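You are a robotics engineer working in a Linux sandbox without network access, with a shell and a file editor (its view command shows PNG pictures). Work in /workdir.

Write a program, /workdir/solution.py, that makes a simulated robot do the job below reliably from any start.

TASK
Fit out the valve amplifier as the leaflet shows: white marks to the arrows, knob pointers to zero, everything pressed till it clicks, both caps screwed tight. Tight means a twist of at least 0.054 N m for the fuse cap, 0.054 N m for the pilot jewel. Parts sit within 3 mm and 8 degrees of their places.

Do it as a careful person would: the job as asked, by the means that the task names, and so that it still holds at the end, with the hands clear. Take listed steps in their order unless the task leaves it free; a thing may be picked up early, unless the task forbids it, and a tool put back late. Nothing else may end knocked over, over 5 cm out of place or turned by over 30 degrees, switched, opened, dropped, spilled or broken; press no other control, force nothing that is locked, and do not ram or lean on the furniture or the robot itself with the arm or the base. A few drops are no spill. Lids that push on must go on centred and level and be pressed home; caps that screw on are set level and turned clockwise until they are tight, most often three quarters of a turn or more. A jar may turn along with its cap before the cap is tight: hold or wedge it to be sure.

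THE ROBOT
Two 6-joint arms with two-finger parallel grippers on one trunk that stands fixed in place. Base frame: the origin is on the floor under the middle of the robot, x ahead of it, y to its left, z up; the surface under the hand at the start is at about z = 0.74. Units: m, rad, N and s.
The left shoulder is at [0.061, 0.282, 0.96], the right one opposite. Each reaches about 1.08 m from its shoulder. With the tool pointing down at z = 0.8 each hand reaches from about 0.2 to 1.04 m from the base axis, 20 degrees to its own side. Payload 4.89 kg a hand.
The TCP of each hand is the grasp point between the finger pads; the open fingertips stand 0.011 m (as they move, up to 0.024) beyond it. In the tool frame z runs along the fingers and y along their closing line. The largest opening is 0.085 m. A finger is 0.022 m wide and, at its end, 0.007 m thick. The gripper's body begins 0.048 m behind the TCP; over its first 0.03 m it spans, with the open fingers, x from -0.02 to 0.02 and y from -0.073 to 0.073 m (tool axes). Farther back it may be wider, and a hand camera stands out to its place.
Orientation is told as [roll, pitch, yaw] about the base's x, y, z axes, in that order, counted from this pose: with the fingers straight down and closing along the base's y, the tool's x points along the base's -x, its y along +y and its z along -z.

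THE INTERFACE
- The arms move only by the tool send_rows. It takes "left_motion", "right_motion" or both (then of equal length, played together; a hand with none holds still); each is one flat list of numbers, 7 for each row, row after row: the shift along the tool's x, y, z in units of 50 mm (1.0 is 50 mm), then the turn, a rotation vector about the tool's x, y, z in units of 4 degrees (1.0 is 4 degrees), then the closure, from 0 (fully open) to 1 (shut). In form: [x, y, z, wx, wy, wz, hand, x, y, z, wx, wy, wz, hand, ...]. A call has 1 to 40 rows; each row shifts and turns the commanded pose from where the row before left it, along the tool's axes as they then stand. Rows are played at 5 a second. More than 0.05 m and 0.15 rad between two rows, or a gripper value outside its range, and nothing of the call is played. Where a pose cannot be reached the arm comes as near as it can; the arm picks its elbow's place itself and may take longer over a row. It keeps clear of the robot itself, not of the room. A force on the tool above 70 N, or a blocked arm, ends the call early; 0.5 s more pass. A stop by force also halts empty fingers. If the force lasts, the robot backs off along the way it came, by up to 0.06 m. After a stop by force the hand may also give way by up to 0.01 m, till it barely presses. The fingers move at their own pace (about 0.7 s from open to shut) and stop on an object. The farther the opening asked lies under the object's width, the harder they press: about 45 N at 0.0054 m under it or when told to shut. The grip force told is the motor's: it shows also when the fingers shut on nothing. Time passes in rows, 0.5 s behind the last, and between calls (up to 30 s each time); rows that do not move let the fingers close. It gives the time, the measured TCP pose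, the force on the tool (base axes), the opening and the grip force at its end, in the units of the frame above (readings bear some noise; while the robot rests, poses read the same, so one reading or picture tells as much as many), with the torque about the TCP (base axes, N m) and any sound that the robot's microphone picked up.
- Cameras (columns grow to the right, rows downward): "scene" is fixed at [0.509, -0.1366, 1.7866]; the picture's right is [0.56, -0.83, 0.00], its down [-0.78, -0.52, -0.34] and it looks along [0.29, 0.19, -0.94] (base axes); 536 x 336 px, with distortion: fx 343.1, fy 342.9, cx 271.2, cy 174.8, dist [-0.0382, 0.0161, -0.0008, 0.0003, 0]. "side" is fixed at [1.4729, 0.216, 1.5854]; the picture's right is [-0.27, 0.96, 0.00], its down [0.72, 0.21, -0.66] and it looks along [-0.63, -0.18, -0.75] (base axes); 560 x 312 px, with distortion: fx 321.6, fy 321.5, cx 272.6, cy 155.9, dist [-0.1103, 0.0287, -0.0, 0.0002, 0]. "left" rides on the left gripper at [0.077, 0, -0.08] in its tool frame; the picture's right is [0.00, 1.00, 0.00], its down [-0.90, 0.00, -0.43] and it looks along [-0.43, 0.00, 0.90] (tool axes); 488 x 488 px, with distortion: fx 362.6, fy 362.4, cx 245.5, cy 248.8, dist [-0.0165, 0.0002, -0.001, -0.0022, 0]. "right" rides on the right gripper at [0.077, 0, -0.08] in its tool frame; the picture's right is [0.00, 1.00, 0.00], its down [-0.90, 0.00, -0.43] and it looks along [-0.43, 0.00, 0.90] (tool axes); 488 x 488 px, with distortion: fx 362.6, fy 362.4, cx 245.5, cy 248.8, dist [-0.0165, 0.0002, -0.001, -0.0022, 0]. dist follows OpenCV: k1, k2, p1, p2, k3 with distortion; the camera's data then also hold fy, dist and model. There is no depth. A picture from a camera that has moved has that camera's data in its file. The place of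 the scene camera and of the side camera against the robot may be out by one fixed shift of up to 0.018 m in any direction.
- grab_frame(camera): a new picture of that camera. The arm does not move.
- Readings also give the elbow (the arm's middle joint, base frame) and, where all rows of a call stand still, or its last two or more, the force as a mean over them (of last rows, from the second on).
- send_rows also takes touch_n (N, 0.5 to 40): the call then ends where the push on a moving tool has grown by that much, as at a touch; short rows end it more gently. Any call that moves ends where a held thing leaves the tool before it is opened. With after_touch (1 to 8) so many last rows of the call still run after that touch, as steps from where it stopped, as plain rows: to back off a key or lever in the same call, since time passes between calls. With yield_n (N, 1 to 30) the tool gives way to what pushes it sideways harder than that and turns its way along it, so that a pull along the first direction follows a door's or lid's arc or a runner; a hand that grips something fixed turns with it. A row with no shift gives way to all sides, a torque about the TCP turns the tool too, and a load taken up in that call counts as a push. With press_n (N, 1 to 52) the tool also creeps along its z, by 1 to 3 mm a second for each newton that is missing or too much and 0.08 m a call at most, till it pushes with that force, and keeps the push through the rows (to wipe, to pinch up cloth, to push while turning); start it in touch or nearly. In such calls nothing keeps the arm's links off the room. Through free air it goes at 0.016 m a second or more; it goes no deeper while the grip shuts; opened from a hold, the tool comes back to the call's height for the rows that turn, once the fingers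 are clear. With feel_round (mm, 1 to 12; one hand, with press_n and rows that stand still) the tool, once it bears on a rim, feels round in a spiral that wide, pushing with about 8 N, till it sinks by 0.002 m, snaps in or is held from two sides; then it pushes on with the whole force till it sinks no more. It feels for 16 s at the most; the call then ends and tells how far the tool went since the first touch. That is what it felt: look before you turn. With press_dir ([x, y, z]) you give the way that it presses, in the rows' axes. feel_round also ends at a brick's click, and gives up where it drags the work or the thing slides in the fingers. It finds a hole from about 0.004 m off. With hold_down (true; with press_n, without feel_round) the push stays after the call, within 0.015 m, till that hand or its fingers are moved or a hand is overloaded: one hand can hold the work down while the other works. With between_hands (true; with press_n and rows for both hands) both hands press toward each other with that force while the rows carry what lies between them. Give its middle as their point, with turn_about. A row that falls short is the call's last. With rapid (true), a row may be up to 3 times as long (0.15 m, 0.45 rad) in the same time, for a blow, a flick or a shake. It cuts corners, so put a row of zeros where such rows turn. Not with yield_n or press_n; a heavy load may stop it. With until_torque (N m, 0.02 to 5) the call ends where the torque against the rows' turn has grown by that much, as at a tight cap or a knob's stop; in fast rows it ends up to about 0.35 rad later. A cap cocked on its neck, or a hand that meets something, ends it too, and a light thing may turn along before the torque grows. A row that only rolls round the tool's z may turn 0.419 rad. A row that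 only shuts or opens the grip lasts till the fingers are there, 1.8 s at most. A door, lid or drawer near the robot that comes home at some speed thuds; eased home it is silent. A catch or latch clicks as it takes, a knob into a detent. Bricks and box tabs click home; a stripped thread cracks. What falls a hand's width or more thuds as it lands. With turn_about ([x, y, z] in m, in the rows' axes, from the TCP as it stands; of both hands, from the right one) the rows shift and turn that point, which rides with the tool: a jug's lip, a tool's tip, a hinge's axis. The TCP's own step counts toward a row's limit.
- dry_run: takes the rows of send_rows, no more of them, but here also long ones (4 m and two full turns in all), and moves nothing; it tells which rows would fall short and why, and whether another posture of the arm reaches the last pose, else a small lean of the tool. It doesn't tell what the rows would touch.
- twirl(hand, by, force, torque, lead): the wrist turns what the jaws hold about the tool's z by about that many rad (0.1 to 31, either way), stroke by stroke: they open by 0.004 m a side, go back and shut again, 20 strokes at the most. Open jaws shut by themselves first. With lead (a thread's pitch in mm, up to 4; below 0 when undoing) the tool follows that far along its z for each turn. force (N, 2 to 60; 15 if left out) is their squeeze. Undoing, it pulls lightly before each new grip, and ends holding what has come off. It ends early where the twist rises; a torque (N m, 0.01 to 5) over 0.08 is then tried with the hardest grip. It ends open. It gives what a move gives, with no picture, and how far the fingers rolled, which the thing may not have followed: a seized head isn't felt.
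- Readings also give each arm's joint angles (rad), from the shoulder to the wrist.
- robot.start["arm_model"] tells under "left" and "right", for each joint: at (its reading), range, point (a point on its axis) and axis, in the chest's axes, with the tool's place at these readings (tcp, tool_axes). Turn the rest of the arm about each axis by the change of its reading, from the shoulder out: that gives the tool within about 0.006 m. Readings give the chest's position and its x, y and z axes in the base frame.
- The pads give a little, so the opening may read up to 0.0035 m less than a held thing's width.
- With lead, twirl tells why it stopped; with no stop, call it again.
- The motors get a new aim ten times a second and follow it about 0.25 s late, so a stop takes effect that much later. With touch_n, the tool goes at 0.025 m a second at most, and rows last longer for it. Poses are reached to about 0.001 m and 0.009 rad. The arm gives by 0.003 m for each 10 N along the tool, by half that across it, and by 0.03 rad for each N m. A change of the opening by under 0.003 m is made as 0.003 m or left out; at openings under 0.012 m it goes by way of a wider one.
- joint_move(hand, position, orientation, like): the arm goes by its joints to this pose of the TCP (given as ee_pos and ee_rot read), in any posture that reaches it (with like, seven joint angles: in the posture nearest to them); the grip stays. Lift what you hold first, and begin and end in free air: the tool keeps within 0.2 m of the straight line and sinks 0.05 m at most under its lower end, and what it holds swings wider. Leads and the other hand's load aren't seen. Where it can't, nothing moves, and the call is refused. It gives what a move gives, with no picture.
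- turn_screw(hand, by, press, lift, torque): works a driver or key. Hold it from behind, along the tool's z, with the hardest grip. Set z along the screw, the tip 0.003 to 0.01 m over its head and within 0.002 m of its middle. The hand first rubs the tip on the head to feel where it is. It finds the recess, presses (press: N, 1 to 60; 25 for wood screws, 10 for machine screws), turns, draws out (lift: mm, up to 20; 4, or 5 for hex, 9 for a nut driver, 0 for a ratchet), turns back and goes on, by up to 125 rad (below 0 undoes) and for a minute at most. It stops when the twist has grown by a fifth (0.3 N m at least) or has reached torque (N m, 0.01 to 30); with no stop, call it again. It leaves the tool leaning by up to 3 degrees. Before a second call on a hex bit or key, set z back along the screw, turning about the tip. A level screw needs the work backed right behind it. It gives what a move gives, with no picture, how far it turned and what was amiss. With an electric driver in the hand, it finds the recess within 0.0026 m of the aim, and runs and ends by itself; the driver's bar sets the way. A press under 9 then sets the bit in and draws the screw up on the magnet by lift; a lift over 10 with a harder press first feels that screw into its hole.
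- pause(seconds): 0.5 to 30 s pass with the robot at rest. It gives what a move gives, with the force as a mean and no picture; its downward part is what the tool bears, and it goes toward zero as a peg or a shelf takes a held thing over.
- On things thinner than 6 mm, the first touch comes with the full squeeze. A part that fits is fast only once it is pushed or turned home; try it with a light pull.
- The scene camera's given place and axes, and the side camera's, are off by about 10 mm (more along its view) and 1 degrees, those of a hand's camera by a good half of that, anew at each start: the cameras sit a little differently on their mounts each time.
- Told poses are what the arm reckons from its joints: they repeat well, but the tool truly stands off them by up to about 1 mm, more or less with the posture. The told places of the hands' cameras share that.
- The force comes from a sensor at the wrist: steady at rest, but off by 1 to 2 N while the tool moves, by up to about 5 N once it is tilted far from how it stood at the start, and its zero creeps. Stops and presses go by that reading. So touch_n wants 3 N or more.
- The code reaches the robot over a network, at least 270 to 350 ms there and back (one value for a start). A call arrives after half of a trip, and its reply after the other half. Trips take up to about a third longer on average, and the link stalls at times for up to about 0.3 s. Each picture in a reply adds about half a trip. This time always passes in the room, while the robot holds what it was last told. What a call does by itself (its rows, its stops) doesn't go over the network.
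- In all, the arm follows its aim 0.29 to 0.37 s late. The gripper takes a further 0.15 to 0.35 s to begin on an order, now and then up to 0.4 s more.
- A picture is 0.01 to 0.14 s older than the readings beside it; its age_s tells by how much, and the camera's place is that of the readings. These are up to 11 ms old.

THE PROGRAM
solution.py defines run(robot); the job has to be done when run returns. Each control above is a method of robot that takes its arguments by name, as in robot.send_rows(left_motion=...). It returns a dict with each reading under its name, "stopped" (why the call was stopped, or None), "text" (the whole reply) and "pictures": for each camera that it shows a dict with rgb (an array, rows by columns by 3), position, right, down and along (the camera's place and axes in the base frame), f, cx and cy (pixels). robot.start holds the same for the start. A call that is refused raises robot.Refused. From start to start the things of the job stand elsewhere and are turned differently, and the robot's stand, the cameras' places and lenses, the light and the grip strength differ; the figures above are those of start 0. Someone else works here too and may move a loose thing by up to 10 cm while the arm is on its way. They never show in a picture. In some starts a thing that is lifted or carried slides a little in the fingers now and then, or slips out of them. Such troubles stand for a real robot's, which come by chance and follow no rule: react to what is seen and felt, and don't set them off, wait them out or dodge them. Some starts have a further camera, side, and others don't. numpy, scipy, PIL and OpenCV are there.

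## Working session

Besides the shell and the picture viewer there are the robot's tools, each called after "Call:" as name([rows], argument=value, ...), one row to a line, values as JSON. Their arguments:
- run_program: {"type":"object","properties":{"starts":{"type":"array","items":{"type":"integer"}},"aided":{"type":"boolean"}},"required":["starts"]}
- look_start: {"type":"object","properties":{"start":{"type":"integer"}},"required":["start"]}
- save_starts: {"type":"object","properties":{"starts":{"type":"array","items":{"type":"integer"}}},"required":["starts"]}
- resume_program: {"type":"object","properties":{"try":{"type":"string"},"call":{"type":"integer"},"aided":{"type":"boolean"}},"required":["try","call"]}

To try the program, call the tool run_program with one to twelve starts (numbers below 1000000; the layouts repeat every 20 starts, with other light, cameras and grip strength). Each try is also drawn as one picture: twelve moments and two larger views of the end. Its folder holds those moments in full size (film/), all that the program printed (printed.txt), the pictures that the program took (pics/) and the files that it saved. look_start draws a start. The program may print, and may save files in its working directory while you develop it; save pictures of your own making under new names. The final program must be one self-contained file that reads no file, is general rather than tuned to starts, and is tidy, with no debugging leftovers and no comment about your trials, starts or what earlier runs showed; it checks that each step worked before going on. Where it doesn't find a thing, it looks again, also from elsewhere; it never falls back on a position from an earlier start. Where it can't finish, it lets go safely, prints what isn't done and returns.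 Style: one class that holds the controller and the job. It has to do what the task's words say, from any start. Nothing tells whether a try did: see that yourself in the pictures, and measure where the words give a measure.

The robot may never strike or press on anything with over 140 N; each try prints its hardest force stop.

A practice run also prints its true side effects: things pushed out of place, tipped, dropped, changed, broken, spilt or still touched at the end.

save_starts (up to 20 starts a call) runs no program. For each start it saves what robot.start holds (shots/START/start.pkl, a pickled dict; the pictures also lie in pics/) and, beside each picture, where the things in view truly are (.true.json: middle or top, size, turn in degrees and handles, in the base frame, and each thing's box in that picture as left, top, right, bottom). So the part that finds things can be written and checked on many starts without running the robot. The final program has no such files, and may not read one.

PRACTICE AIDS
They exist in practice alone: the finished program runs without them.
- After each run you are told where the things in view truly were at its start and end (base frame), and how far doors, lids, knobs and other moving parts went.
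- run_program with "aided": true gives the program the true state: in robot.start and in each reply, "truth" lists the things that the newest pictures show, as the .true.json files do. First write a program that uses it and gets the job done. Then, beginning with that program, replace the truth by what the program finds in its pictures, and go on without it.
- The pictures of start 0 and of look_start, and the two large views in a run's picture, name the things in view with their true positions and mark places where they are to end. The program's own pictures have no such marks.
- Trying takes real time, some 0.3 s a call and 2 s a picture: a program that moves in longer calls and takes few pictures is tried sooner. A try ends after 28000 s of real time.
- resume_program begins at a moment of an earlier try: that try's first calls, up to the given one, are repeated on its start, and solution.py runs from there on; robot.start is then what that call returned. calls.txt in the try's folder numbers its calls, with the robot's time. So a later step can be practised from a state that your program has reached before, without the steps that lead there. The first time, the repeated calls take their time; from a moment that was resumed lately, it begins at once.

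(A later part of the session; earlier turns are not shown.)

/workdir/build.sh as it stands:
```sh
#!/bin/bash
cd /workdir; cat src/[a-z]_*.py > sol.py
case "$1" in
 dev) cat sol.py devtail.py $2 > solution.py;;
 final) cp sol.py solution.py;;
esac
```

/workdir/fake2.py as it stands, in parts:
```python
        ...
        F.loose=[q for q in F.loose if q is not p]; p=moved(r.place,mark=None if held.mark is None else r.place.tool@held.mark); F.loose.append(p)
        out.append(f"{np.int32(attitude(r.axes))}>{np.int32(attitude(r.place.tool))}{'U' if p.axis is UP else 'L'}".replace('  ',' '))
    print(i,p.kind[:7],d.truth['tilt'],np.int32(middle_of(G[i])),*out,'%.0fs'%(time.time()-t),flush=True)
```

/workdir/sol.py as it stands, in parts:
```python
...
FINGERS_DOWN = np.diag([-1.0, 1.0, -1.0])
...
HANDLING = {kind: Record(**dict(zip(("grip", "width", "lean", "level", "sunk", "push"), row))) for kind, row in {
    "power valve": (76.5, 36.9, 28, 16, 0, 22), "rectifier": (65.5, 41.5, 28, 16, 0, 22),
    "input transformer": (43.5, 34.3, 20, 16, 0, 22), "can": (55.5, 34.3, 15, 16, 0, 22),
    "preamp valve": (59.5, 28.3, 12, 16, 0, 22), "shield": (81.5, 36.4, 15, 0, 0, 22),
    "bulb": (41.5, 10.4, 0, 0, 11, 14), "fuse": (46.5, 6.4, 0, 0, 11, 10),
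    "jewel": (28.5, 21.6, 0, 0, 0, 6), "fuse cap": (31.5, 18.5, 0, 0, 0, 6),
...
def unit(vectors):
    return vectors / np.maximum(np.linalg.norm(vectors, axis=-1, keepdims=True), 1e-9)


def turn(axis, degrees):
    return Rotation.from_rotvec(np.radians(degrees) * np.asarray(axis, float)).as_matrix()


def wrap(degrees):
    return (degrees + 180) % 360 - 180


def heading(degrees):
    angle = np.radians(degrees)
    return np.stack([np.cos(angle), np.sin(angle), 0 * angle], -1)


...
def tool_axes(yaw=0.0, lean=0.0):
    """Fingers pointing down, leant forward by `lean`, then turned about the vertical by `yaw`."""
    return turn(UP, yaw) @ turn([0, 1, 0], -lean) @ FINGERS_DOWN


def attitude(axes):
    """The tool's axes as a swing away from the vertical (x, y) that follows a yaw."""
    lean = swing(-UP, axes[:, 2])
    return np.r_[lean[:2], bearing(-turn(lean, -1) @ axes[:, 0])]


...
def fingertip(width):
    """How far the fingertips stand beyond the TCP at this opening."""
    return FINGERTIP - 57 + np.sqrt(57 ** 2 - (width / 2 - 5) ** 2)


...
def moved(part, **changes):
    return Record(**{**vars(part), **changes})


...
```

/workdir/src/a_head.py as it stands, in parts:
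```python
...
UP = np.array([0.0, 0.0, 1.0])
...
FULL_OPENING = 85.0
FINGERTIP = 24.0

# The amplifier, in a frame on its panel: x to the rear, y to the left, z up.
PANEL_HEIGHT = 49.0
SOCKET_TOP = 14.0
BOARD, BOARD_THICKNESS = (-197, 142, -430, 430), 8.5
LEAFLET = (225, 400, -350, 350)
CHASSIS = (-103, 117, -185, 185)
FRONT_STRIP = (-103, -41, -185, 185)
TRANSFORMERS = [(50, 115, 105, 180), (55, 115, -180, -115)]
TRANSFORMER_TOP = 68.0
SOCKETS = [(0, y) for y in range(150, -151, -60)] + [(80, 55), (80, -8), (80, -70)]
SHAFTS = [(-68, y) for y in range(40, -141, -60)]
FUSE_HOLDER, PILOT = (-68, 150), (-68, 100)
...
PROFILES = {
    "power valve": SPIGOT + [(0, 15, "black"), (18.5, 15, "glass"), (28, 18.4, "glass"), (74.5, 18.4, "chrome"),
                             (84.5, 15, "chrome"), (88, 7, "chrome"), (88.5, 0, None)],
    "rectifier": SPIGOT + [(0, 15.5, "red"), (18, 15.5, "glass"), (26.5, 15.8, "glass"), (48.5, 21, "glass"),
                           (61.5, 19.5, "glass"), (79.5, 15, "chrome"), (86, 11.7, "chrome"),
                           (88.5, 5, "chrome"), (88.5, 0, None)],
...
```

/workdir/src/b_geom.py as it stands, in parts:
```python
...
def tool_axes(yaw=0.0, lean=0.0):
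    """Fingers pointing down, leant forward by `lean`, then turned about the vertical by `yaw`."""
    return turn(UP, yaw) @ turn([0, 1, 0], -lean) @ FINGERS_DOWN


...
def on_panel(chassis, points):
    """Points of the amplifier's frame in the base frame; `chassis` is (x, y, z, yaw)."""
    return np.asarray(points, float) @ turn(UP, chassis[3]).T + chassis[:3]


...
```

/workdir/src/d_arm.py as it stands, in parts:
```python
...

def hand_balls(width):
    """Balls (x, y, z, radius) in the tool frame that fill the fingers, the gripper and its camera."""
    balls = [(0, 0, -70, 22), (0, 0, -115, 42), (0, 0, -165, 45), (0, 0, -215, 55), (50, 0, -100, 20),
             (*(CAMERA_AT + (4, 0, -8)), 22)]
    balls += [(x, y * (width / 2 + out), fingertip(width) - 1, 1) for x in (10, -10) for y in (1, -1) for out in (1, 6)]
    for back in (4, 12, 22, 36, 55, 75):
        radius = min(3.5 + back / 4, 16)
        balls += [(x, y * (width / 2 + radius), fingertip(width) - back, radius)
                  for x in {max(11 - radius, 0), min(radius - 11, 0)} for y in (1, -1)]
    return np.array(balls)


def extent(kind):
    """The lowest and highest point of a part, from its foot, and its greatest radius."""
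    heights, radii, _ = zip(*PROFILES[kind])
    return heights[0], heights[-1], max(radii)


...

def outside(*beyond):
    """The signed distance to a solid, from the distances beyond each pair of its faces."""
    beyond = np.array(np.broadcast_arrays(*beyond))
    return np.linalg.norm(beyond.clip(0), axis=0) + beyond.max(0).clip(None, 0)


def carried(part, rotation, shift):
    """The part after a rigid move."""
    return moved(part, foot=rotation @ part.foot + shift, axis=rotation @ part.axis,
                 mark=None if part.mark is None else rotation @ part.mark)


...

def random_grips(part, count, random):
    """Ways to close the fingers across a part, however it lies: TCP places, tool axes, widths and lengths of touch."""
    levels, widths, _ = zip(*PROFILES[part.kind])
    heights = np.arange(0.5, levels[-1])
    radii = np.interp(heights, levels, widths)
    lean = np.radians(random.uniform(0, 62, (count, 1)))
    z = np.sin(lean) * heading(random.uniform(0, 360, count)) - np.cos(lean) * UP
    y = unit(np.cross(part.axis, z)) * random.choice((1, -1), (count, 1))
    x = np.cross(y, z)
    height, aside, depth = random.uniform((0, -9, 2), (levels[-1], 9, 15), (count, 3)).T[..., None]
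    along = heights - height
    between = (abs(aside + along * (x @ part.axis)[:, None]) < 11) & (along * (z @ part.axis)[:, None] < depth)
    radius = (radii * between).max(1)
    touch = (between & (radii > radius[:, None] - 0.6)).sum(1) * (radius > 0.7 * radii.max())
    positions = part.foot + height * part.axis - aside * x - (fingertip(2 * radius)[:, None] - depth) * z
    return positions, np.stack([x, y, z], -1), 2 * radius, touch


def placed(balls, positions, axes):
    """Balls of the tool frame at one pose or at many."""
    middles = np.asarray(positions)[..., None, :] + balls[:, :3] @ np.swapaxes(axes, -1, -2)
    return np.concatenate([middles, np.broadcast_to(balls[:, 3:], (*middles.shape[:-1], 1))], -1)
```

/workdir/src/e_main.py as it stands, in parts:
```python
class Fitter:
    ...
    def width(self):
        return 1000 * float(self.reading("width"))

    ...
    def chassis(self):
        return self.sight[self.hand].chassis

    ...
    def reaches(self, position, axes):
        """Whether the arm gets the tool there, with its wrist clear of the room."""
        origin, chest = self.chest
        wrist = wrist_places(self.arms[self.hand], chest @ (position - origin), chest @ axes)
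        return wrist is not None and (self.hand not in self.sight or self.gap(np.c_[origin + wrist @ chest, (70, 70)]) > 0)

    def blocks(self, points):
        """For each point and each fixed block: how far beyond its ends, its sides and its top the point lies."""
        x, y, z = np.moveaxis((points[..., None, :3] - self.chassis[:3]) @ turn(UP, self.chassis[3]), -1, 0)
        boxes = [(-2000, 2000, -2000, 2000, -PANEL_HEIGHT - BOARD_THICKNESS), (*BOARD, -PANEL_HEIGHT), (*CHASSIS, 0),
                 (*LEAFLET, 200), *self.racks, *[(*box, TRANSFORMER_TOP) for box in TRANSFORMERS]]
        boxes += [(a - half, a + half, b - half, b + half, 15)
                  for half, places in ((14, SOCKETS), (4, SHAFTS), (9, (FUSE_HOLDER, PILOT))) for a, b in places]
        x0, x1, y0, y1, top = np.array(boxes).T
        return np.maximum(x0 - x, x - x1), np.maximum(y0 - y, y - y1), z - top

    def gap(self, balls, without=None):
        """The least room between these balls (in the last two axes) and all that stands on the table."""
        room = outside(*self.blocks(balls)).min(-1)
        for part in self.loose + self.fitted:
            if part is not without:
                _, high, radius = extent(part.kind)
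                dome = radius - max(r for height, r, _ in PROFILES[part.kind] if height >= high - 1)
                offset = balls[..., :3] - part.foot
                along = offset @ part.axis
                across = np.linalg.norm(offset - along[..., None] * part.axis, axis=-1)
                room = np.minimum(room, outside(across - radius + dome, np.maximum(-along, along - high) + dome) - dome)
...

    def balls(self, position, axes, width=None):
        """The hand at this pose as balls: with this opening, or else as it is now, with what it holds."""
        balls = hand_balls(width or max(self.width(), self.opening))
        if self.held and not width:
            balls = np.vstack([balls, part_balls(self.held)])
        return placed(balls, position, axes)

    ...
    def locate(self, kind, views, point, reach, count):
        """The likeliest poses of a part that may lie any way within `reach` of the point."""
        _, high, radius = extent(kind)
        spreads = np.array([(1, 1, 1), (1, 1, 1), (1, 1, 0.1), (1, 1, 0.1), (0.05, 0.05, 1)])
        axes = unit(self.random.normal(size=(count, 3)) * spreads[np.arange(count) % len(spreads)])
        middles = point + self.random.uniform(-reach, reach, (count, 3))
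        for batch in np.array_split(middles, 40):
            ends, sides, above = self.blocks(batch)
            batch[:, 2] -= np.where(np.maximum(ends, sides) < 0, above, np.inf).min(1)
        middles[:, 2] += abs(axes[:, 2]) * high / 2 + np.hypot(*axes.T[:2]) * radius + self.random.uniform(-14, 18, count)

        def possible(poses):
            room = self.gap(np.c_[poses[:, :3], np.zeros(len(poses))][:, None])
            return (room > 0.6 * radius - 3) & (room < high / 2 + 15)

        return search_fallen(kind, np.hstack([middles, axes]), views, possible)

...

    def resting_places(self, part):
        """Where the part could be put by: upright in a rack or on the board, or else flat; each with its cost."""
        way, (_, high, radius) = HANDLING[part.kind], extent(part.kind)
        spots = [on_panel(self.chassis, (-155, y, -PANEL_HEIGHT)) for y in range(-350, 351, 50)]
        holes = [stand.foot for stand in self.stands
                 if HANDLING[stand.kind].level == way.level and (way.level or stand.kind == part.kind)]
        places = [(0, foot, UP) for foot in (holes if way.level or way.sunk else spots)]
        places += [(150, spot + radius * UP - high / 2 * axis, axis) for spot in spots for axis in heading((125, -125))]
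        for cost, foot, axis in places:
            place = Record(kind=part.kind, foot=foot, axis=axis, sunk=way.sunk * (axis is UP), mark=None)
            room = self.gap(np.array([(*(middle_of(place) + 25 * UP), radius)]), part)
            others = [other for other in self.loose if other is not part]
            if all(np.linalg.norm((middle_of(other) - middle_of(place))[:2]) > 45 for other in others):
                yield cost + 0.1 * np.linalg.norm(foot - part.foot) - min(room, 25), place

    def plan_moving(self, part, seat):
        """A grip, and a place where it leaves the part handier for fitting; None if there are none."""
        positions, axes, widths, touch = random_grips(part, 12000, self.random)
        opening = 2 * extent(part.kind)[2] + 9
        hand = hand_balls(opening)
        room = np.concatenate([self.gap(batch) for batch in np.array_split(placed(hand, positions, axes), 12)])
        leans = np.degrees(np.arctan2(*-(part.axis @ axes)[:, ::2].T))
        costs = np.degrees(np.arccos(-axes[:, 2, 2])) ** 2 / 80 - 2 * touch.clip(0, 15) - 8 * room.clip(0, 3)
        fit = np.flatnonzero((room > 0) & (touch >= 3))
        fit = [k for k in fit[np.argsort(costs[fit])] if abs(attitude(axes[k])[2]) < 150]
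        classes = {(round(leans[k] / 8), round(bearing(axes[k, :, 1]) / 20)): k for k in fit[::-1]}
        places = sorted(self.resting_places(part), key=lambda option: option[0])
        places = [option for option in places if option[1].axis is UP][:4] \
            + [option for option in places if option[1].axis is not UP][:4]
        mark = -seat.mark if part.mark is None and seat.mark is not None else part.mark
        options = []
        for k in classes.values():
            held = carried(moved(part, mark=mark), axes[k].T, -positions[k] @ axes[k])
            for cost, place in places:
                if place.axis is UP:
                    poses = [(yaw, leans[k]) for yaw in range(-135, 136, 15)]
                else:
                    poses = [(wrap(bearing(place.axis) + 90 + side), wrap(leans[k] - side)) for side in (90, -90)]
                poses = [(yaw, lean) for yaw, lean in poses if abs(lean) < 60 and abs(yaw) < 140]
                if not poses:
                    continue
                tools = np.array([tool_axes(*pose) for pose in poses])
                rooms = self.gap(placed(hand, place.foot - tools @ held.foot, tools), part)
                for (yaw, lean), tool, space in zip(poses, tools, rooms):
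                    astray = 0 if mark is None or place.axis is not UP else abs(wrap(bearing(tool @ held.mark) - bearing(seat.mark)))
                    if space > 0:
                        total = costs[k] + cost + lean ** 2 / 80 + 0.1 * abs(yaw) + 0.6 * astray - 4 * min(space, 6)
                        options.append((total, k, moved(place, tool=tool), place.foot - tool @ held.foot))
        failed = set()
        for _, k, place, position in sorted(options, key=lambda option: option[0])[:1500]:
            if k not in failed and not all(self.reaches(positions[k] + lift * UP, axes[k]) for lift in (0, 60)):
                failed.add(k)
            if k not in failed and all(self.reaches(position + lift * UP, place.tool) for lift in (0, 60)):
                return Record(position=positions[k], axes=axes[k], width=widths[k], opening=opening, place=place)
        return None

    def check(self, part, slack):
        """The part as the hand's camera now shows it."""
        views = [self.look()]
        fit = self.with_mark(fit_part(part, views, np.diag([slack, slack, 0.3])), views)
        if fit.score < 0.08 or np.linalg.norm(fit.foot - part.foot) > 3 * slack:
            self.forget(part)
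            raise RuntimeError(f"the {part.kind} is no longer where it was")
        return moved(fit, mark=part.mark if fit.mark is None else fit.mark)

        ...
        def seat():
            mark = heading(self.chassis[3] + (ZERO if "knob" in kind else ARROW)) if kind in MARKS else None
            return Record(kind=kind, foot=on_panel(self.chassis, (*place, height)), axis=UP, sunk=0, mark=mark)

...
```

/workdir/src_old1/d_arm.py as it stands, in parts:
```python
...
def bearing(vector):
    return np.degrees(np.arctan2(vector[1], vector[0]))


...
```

View /workdir/v/a.png

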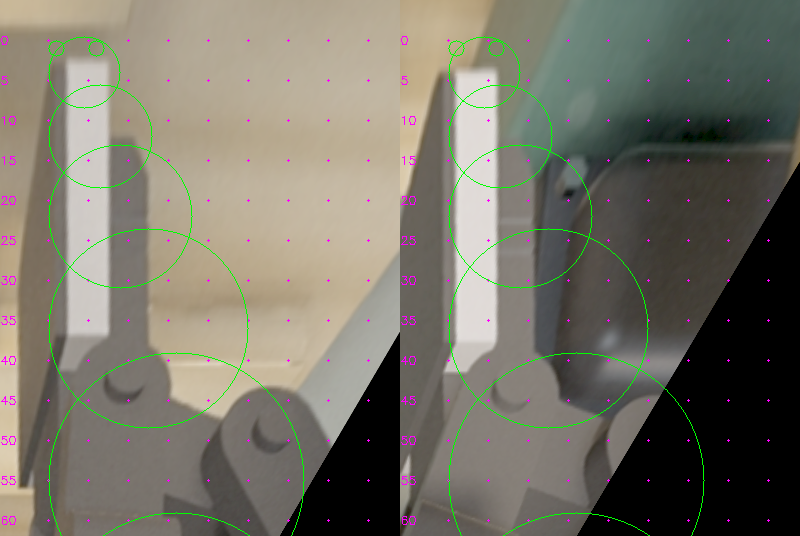

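```bash
cd /workdir; python3 - <<'E'
def sub(s,a,b,n=1):
    assert s.count(a)>=1,a
    return s.replace(a,b)
def between(s,a,b,new):
    i=s.index(a); j=s.index(b,i) if b else len(s); return s[:i]+new+s[j:]
p='src/a_head.py'; s=open(p).read()
s=sub(s,'FINGERTIP = 24.0\n','''FINGERTIP = 24.0
# Balls (x, y, z, radius) that fill the gripper with its camera, and a finger from the middle of its pad's end.
BODY = np.array([(0, 0, -70, 22), (0, 0, -115, 42), (0, 0, -165, 45), (0, 0, -215, 55), (50, 0, -100, 20),
                 (81, 0, -88, 22)])
FINGER = np.array([(x, y, -1, 1) for x in (-10, 10) for y in (1, 6)] + [(0, 16, -58, 16), (0, 16, -75, 16)]
                  + [(x, 3.6, z, 3.6) for x, z in ((0, -3.6), (-7.4, -8), (7.4, -8))]
                  + [(x, 6.3, z, 6.3) for x in (-4.7, 4.7) for z in (-18, -28, -39)])
''')
open(p,'w').write(s)
p='src/d_arm.py'; s=open(p).read()
s=between(s,'def hand_balls(','def extent(','''def hand_balls(width):
    """Balls in the tool frame that fill the hand, at one opening or at many."""
    finger = FINGER + np.stack(np.broadcast_arrays(0, width / 2, fingertip(width), 0), -1)[..., None, :]
    return np.concatenate([np.broadcast_to(BODY, np.shape(width) + BODY.shape), finger, finger * (1, -1, 1, 1)], -2)


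''')
s=between(s,'def random_grips(',None,'''def random_grips(part, count, random):
    """Ways to close the fingers across a part, however it lies, each with a cost for how poorly it holds."""
    levels, widths, _ = zip(*PROFILES[part.kind])
    heights = np.arange(levels[0] + 0.5, levels[-1])
    radii = np.interp(heights, levels, widths)
    lean = random.uniform(0, 62, (count, 1))
    z = np.sin(np.radians(lean)) * heading(random.uniform(0, 360, count)) - np.cos(np.radians(lean)) * UP
    y = unit(np.cross(part.axis, z)) * random.choice((1, -1), (count, 1))
    x = np.cross(y, z)
    low, high = (levels[0], -10, 0.5, 4), (levels[-1], 10, 14, 12)
    height, aside, depth, slack = random.uniform(low, high, (count, 4)).T[..., None]
    beside = abs(aside + (heights - height) * (x @ part.axis)[:, None])
    within = depth - (heights - height) * (z @ part.axis)[:, None]
    between = (beside < 11) & (within > 0)
    radius = (radii * between).max(1)
    touching = between & (radii > radius[:, None] - 0.6)
    cost = lean[:, 0] ** 2 / 80 - 2 * touching.sum(1).clip(0, 15) - 3 * (within * touching).max(1).clip(0, 6) \\
        - 2 * slack[:, 0].clip(0, 9) + 60 * (radius < 0.7 * radii.max())
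    positions = part.foot + height * part.axis - aside * x - (fingertip(2 * radius)[:, None] - depth) * z
    grips = Record(position=positions, axes=np.stack([x, y, z], -1), width=2 * radius, opening=2 * radius + slack[:, 0], cost=cost)
    return pick(grips, touching.sum(1) >= 3)


def pick(grips, which):
    return Record(**{name: values[which] for name, values in vars(grips).items()})


def placed(balls, positions, axes):
    """Balls of the tool frame at one pose or at many."""
    middles = np.asarray(positions)[..., None, :] + balls[..., :3] @ np.swapaxes(axes, -1, -2)
    return np.concatenate([middles, np.broadcast_to(balls[..., 3:], (*middles.shape[:-1], 1))], -1)


def distance_to(part, points):
    """The signed distance from a part, taken as its spigot and a cylinder with a rounded top."""
    low, high, radius = extent(part.kind)
    dome = radius - max(r for height, r, _ in PROFILES[part.kind] if height >= high - 1)
    along = (points - part.foot) @ part.axis
    across = np.sqrt(abs(((points - part.foot) ** 2).sum(-1) - along ** 2))
    body = np.maximum(outside(across - radius + dome, along - high + dome) - dome, -along)
    return np.minimum(body, outside(across - 3.5, np.maximum(low - along, along)))
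''')
s=sub(s,'''def outside(*beyond):
    """The signed distance to a solid, from the distances beyond each pair of its faces."""
    beyond = np.array(np.broadcast_arrays(*beyond))
    return np.linalg.norm(beyond.clip(0), axis=0) + beyond.max(0).clip(None, 0)
''','''def outside(first, second):
    """The signed distance to a solid, from the signed distances to it in two directions at right angles."""
    return np.hypot(first.clip(0), second.clip(0)) + np.maximum(first, second).clip(None, 0)
''')
s=sub(s,"body = np.maximum(outside(across - radius + dome, along - high + dome) - dome, -along)","body = outside(across - radius + dome, along - high + dome) - dome\n    body = np.where(along < 0, outside(across - radius, -along), body)")
open(p,'w').write(s)
p='src/e_main.py'; s=open(p).read()
s=between(s,'    def blocks(','    def balls(','''    def blocks(self, points):
        """For each point and each fixed block: how far beside it and how far above it the point lies."""
        boxes = [(-2000, 2000, -2000, 2000, -PANEL_HEIGHT - BOARD_THICKNESS), (*BOARD, -PANEL_HEIGHT), (*CHASSIS, 0),
                 (*LEAFLET, 200), *self.racks, *[(*box, TRANSFORMER_TOP) for box in TRANSFORMERS]]
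        posts = [(*at, radius, SOCKET_TOP) for radius, places in ((14.5, SOCKETS), (4, SHAFTS), (9, (FUSE_HOLDER, PILOT)))
                 for at in places]
        local = (points[..., None, :3] - self.chassis[:3]) @ turn(UP, self.chassis[3])
        (x, y, z), (x0, x1, y0, y1, top), (px, py, radius, height) = np.moveaxis(local, -1, 0), zip(*boxes), zip(*posts)
        beside = outside(np.maximum(x0 - x, x - x1), np.maximum(y0 - y, y - y1)), np.hypot(x - px, y - py) - radius
        return np.concatenate(beside, -1), z - (top + height)

    def gap(self, balls, without=None):
        """The least room between these balls (in the last two axes) and all that stands on the table."""
        room = outside(*self.blocks(balls)).min(-1)
        for part in self.loose + self.fitted:
            if part is not without:
                room = np.minimum(room, distance_to(part, balls[..., :3]))
        return (room - balls[..., 3]).min(-1)

''')
s=sub(s,'''            ends, sides, above = self.blocks(batch)
            batch[:, 2] -= np.where(np.maximum(ends, sides) < 0, above, np.inf).min(1)''','''            beside, above = self.blocks(batch)
            batch[:, 2] -= np.where(beside < 0, above, np.inf).min(1)''')
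s=between(s,'    def plan_moving(','    def check(','''    def plan_moving(self, part, seat):
        """A grip, and a place where it leaves the part handier for fitting; None if there are none."""
        grips = {}
        for _ in range(60):
            batch = random_grips(part, 1000, self.random)
            room = self.gap(placed(hand_balls(batch.opening), batch.position, batch.axes))
            batch.cost -= 10 * room.clip(None, 2)
            for grip in (pick(batch, k) for k in np.flatnonzero(room > -1.5)):
                grip.attitude = attitude(grip.axes)
                key = *np.round(grip.attitude / (12, 12, 40)), grip.width > 9
                if abs(grip.attitude[2]) < 150 and (key not in grips or grip.cost < grips[key].cost):
                    grips[key] = grip
        places = sorted(self.resting_places(part), key=lambda option: option[0])
        places = [option for option in places if option[1].axis is UP][:4] \\
            + [option for option in places if option[1].axis is not UP][:4]
        mark = -seat.mark if part.mark is None and seat.mark is not None else part.mark
        options = []
        for grip in grips.values():
            held = carried(moved(part, mark=mark), grip.axes.T, -grip.position @ grip.axes)
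            lean = np.degrees(np.arctan2(-held.axis[0], -held.axis[2]))
            for cost, place in places:
                if place.axis is UP:
                    poses = [(yaw, lean) for yaw in range(-135, 136, 15)]
                else:
                    poses = [(wrap(bearing(place.axis) + 90 + side), wrap(lean - side)) for side in (90, -90)]
                poses = [pose for pose in poses if abs(pose[0]) < 140 and abs(pose[1]) < 60]
                if not poses:
                    continue
                tools = np.array([tool_axes(*pose) for pose in poses])
                rooms = self.gap(placed(hand_balls(grip.width + 8), place.foot - tools @ held.foot, tools), part)
                for pose, tool, room in zip(poses, tools, rooms):
                    astray = 0 if mark is None or place.axis is not UP else abs(wrap(bearing(tool @ held.mark) - bearing(seat.mark)))
                    if room > -1:
                        total = grip.cost + cost + pose[1] ** 2 / 80 + 0.1 * abs(pose[0]) + 0.6 * astray - 4 * min(room, 6)
                        options.append((total, grip, moved(place, tool=tool), place.foot - tool @ held.foot))
        for _, grip, place, position in sorted(options, key=lambda option: option[0]):
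            if not hasattr(grip, "reached"):
                grip.reached = all(self.reaches(grip.position + lift * UP, grip.axes) for lift in (0, 60))
            if grip.reached and all(self.reaches(position + lift * UP, place.tool) for lift in (0, 60)):
                return moved(grip, place=place)
        return None

''')
open(p,'w').write(s)
E
./build.sh; export OMP_NUM_THREADS=1 OPENBLAS_NUM_THREADS=1; sed -i "s/{'U' if p.axis is UP else 'L'}/{'U' if p.axis is UP else 'L'}w{r.width:.0f}/" fake2.py;  (python3 fake2.py "range(0,61,2)" > o1.txt 2>&1 &  python3 fake2.py "range(1,61,2)" > o2.txt 2>&1; wait); sort -n o1.txt o2.txt | grep -v '\] FIT [0-9]*s' | sed 's/  */ /g; s/\[ /[/g' | grep -E 'NONE|w7|Err|other|^(0|15|16|20|22|27|32|33|38|41|45|46|49|50|52) '
```

```text
0 power v 90 [875 73 814] [47 -19 -76]>[0 -44 0]Uw37 [0 0 -84]>[0 0 29]Uw37 FIT 14s
10 power v 92 [884 24 814] [-8 -14 79]>[2 1 -55]Lw7 [4 -7 124]>[0 0 -55]Lw7 [13 -17 125]>[0 0 -55]Lw7 [3 -11 124]>[2 2 -55]Lw7 35s
15 power v 89 [856 222 777] other NONE 11s
16 preamp 95 [871 -135 811] [-1 -19 -81]>[-8 -5 -55]Lw31 [-43 -18 -49]>[-42 -11 105]Uw28 FIT 15s
20 preamp 95 [881 -198 763] [0 -22 83]>[-6 -4 -55]Lw28 [-21 -33 -60]>[53 0 -89]Uw28 FIT 15s
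22 bulb 87 [733 222 753] [-32 -28 -77]>[-23 40 29]Uw11 FIT 6s
27 fuse 90 [780 218 752] [-4 4 -58]>[1 0 55]Lw6 [41 -31 56]>[0 37 0]Uw6 FIT 12s
32 preamp 95 [869 -43 811] [1 -2 -89]>[-4 -3 125]Lw31 [-43 -30 -55]>[37 0 -89]Uw28 FIT 14s
33 preamp 93 [810 -184 763] [31 -12 -9]>[4 3 125]Lw28 [-43 -43 114]>[29 7 105]Uw28 FIT 13s
38 bulb 87 [780 229 753] [-10 -5 14]>[0 0 55]Lw11 other [43 -24 -128]>[0 -40 0]Uw11 FIT 20s
41 input t 111 [794 328 772] other [43 -11 2]>[10 -7 -125]Lw34 [32 -32 59]>[-43 11 75]Uw34 FIT 27s
45 bulb 87 [805 231 753] other NONE 12s
46 power v 90 [874 -13 815] [-1 -7 104]>[2 2 -55]Lw7 [4 -7 124]>[0 0 -55]Lw7 [13 -17 125]>[0 0 -55]Lw7 [3 -11 124]>[2 2 -55]Lw7 30s
49 bulb 87 [766 220 754] [-4 9 80]>[-7 5 55]Lw11 other [43 -24 -128]>[0 -40 0]Uw11 FIT 19s
50 fuse 90 [756 181 800] other [3 -6 -115]>[5 3 -55]Lw6 [-43 -25 -52]>[0 39 0]Uw6 FIT 16s
52 input t 90 [885 88 813] [42 -25 84]>[-44 0 89]Uw34 [0 0 87]>[0 0 -75]Uw34 FIT 15s
56 power v 45 [905 5 842] other [-18 -6 -79]>[-26 0 89]Uw37 FIT 17s
```

```bash
cd /workdir; python3 - <<'E'
def sub(s,a,b,n=1):
    assert s.count(a)>=1,a
    return s.replace(a,b)
def between(s,a,b,new):
    i=s.index(a); j=s.index(b,i) if b else len(s); return s[:i]+new+s[j:]
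p='src/b_geom.py'; s=open(p).read()
s=sub(s,'''    return turn(UP, yaw) @ turn([0, 1, 0], -lean) @ FINGERS_DOWN''','''    return Rotation.from_euler("ZY", np.transpose([yaw, -lean]), degrees=True).as_matrix() @ FINGERS_DOWN''')
open(p,'w').write(s)
p='src/d_arm.py'; s=open(p).read()
s=sub(s,"def random_grips(part, count, random):","def random_grips(part, count, random):")
s=sub(s,"+ 60 * (radius < 0.7 * radii.max())","+ 90 * (radius < 0.7 * radii.max()) + 0.1 * abs(bearing(-x.T))")
s=sub(s,'''    return pick(grips, touching.sum(1) >= 3)''','''    return pick(grips, (touching.sum(1) >= 3) & (abs(bearing(-x.T)) < 155))''')
open(p,'w').write(s)
p='src/e_main.py'; s=open(p).read()
s=between(s,'    def resting_places(','    def check(','''    def resting_places(self, part):
        """Where the part could be put by: the nearest free places to stand it, and the nearest to lay it."""
        way, (_, high, radius) = HANDLING[part.kind], extent(part.kind)
        spots = [on_panel(self.chassis, (-155, y, -PANEL_HEIGHT)) for y in range(-350, 351, 50)]
        holes = [stand.foot for stand in self.stands
                 if HANDLING[stand.kind].level == way.level and (way.level or stand.kind == part.kind)]

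        def free(places, room):
            places = [place for place in places
                      if all(distance_to(other, place + 10 * UP) > room for other in self.loose if other is not part)]
            return sorted(places, key=lambda place: np.linalg.norm(place - part.foot))[:4]

        standing = free(holes, radius) if way.level or way.sunk else free(spots, 50)
        return [(foot, UP) for foot in standing] + [(spot + radius * UP - high / 2 * axis, axis)
                                                    for spot in free(spots, 70)[:2] for axis in heading((125, -125))]

    def free_grips(self, part):
        """Grips on the part for which the hand has room."""
        grips = random_grips(part, 80000, self.random)
        room = np.concatenate([self.gap(placed(hand_balls(some.opening), some.position, some.axes))
                               for some in (pick(grips, ks) for ks in np.array_split(np.arange(len(grips.cost)), 60))])
        grips.cost -= 10 * room.clip(None, 2)
        return pick(grips, room > -1.5)

    def plan_moving(self, part, seat):
        """A grip, and a place where it leaves the part handier for fitting; None if there are none."""
        grips, places, count = self.free_grips(part), np.array(self.resting_places(part)), 100000
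        if not len(grips.cost) or not len(places):
            return None
        grips = pick(grips, self.random.integers(len(grips.cost), size=count))
        feet, axes = places[self.random.integers(len(places), size=count)].transpose(1, 0, 2)
        flat = axes[:, 2] < 0.5
        tip = self.random.choice((90, -90), count) * flat
        yaw = np.where(flat, wrap(bearing(axes.T) + 90 + tip), self.random.uniform(-140, 140, count))
        lean = wrap(bearing(-(part.axis @ grips.axes).T[::-2]) - tip)
        tools = tool_axes(yaw, lean)
        turns = tools @ grips.axes.transpose(0, 2, 1)
        positions = feet + np.einsum("nij,nj->ni", turns, grips.position - part.foot)
        costs = grips.cost + 170 * flat + lean ** 2 / 80 + 0.1 * (abs(yaw) + np.linalg.norm(feet - part.foot, axis=1))
        if seat.mark is not None:
            hidden = UP if abs(part.axis[2]) < 0.7 else seat.mark
            marks = turns @ (-hidden if part.mark is None else part.mark)
            costs += 0.6 * np.where(flat, 0, abs(wrap(bearing(marks.T) - bearing(seat.mark))))
        order = np.flatnonzero(abs(lean) < 60)
        for batch in np.array_split(order[np.argsort(costs[order])], 100):
            room = self.gap(placed(hand_balls(grips.width[batch] + 8), positions[batch], tools[batch]), part)
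            ranks = np.argsort(costs[batch] - 4 * room.clip(None, 6))
            for k in batch[ranks[room[ranks] > -1]][:12]:
                ends = (grips.position[k], grips.axes[k]), (positions[k], tools[k])
                if all(self.reaches(position + lift * UP, tool) for position, tool in ends for lift in (0, 60)):
                    sunk = HANDLING[part.kind].sunk * (not flat[k])
                    return moved(pick(grips, k), place=moved(part, foot=feet[k], axis=axes[k], mark=None, sunk=sunk, tool=tools[k]))
        return None

''')
open(p,'w').write(s)
E
./build.sh; export OMP_NUM_THREADS=1 OPENBLAS_NUM_THREADS=1; sed -i "s/p.axis is UP/p.axis[2]>.9/" fake2.py;  (python3 fake2.py "range(0,61,2)" > o1.txt 2>&1 &  python3 fake2.py "range(1,61,2)" > o2.txt 2>&1; wait); sort -n o1.txt o2.txt | grep -v '\] FIT [0-9]*s' | sed 's/  */ /g; s/\[ /[/g; s/\[[0-9]* [-0-9]* [0-9]*\] //'
```

```text
0 power v 90 [0 -34 -88]>[0 0 -54]Lw7 [-41 -21 -51]>[-43 4 83]Uw37 FIT 19s
1 preamp 82 [-1 -12 -1]>[3 -2 55]Lw31 [45 -38 -120]>[30 -2 85]Uw28 FIT 13s
2 preamp 93 [1 -11 81]>[-4 -3 -54]Lw31 [-32 -29 -57]>[45 5 -83]Uw28 FIT 14s
4 red kno 180 [-32 26 51]>[-39 -27 -55]Lw27 [-44 -27 126]>[33 -17 62]Uw21 FIT 12s
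5 power v 92 [-36 -23 81]>[1 -57 1]Uw37 [2 -3 31]>[-4 0 -86]Uw37 FIT 14s
6 shield 127 [19 3 -95]>[-15 -11 -54]Lw36 [-42 -27 -53]>[7 38 -10]Uw36 FIT 15s
7 shield 26 [-13 -10 4]>[0 11 0]Uw36 FIT 6s
9 red kno 0 [-2 0 -109]>[2 0 69]Uw22 FIT 5s
10 power v 92 [-7 -14 79]>[2 1 -54]Lw30 [24 -16 127]>[-8 -5 -54]Lw30 [26 -10 -51]>[-12 -8 125]Lw30 [26 -10 -51]>[-12 -8 125]Lw30 54s
12 can 90 [-47 -16 89]>[-41 -5 -82]Uw34 FIT 8s
13 can 11 [-2 0 88]>[13 0 -89]Uw34 FIT 7s
15 power v 89 other NONE 30s
16 preamp 95 [5 -24 -81]>[-2 -1 -55]Lw31 [-41 -27 -54]>[-39 -8 101]Uw28 FIT 15s
18 shield 90 [-33 -19 83]>[-39 -40 -44]Uw36 FIT 8s
19 jewel 92 [21 -42 27]>[37 24 -56]Uw20 FIT 5s
20 preamp 95 [-2 -17 82]>[-4 -2 -54]Lw28 [-32 -26 -56]>[47 5 -82]Uw28 FIT 16s
22 bulb 87 other [2 -4 110]>[-2 1 54]Lw9 [27 -17 54]>[-54 16 73]Uw11 FIT 38s
23 jewel 92 [-20 35 31]>[2 -51 2]Uw20 FIT 5s
25 input t 90 [-9 5 -103]>[8 -6 54]Lw34 [-7 -3 -125]>[3 -2 55]Lw34 [0 0 54]>[0 0 125]Lw34 [8 -5 -54]>[-2 -2 125]Lw34 36s
26 shield 90 [39 -2 -89]>[13 -48 15]Uw36 FIT 8s
27 fuse 90 [-4 3 -58]>[2 -1 54]Lw6 [43 -28 54]>[-5 37 8]Uw6 FIT 15s
28 fuse ca 88 [6 -28 13]>[-15 56 15]Uw19 FIT 5s
31 input t 165 [-41 0 88]>[27 -19 55]Lw34 [24 -25 57]>[55 3 -86]Uw34 FIT 15s
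32 preamp 95 [-35 -18 85]>[2 -58 2]Uw28 FIT 8s
33 preamp 93 [26 -42 -18]>[55 8 -81]Uw28 FIT 4s
34 preamp 71 [9 14 0]>[54 4 94]Uw28 FIT 5s
36 preamp 92 [-51 -30 76]>[39 -1 88]Uw28 FIT 9s
37 shield 90 [-30 -31 -38]>[0 46 0]Uw36 FIT 8s
38 bulb 87 [-3 -15 15]>[8 -6 55]Lw11 [43 -28 54]>[-26 28 42]Uw11 FIT 13s
40 fuse ca 0 [7 0 88]>[0 -7 -6]Uw19 FIT 7s
41 input t 111 [-4 -56 -12]>[-54 6 83]Uw34 FIT 5s
42 can 44 [12 4 -87]>[29 0 88]Uw34 FIT 8s
43 preamp 95 [-31 -23 -60]>[56 6 -83]Uw28 [0 0 -45]>[0 0 119]Uw28 FIT 14s
45 bulb 87 other NONE 39s
46 power v 90 [4 -11 104]>[0 0 -55]Lw30 [29 -7 -50]>[15 -11 -125]Lw30 [-22 -21 53]>[4 -3 -125]Lw30 [-26 -14 51]>[10 -7 -125]Lw30 44s
47 rectifi 84 [1 0 -82]>[-5 4 54]Lw32 [27 -17 54]>[-56 7 82]Uw42 FIT 17s
48 input t 21 [-6 1 -83]>[26 -6 75]Uw34 FIT 7s
49 bulb 87 [-5 -7 78]>[-5 4 54]Lw11 [43 -28 54]>[-26 28 42]Uw11 FIT 15s
50 fuse 90 other [6 -4 -115]>[6 4 -54]Lw6 [-42 -27 -54]>[-10 38 14]Uw6 FIT 39s
52 input t 90 [29 -18 79]>[-57 5 84]Uw34 [1 0 83]>[-1 0 -81]Uw34 FIT 15s
55 red kno 97 [-39 -46 -60]>[4 36 -6]Uw21 FIT 7s
56 power v 45 other [-24 -17 75]>[-18 -7 -67]Uw37 FIT 20s
59 shield 90 [4 -47 0]>[5 42 -6]Uw36 FIT 5s
```

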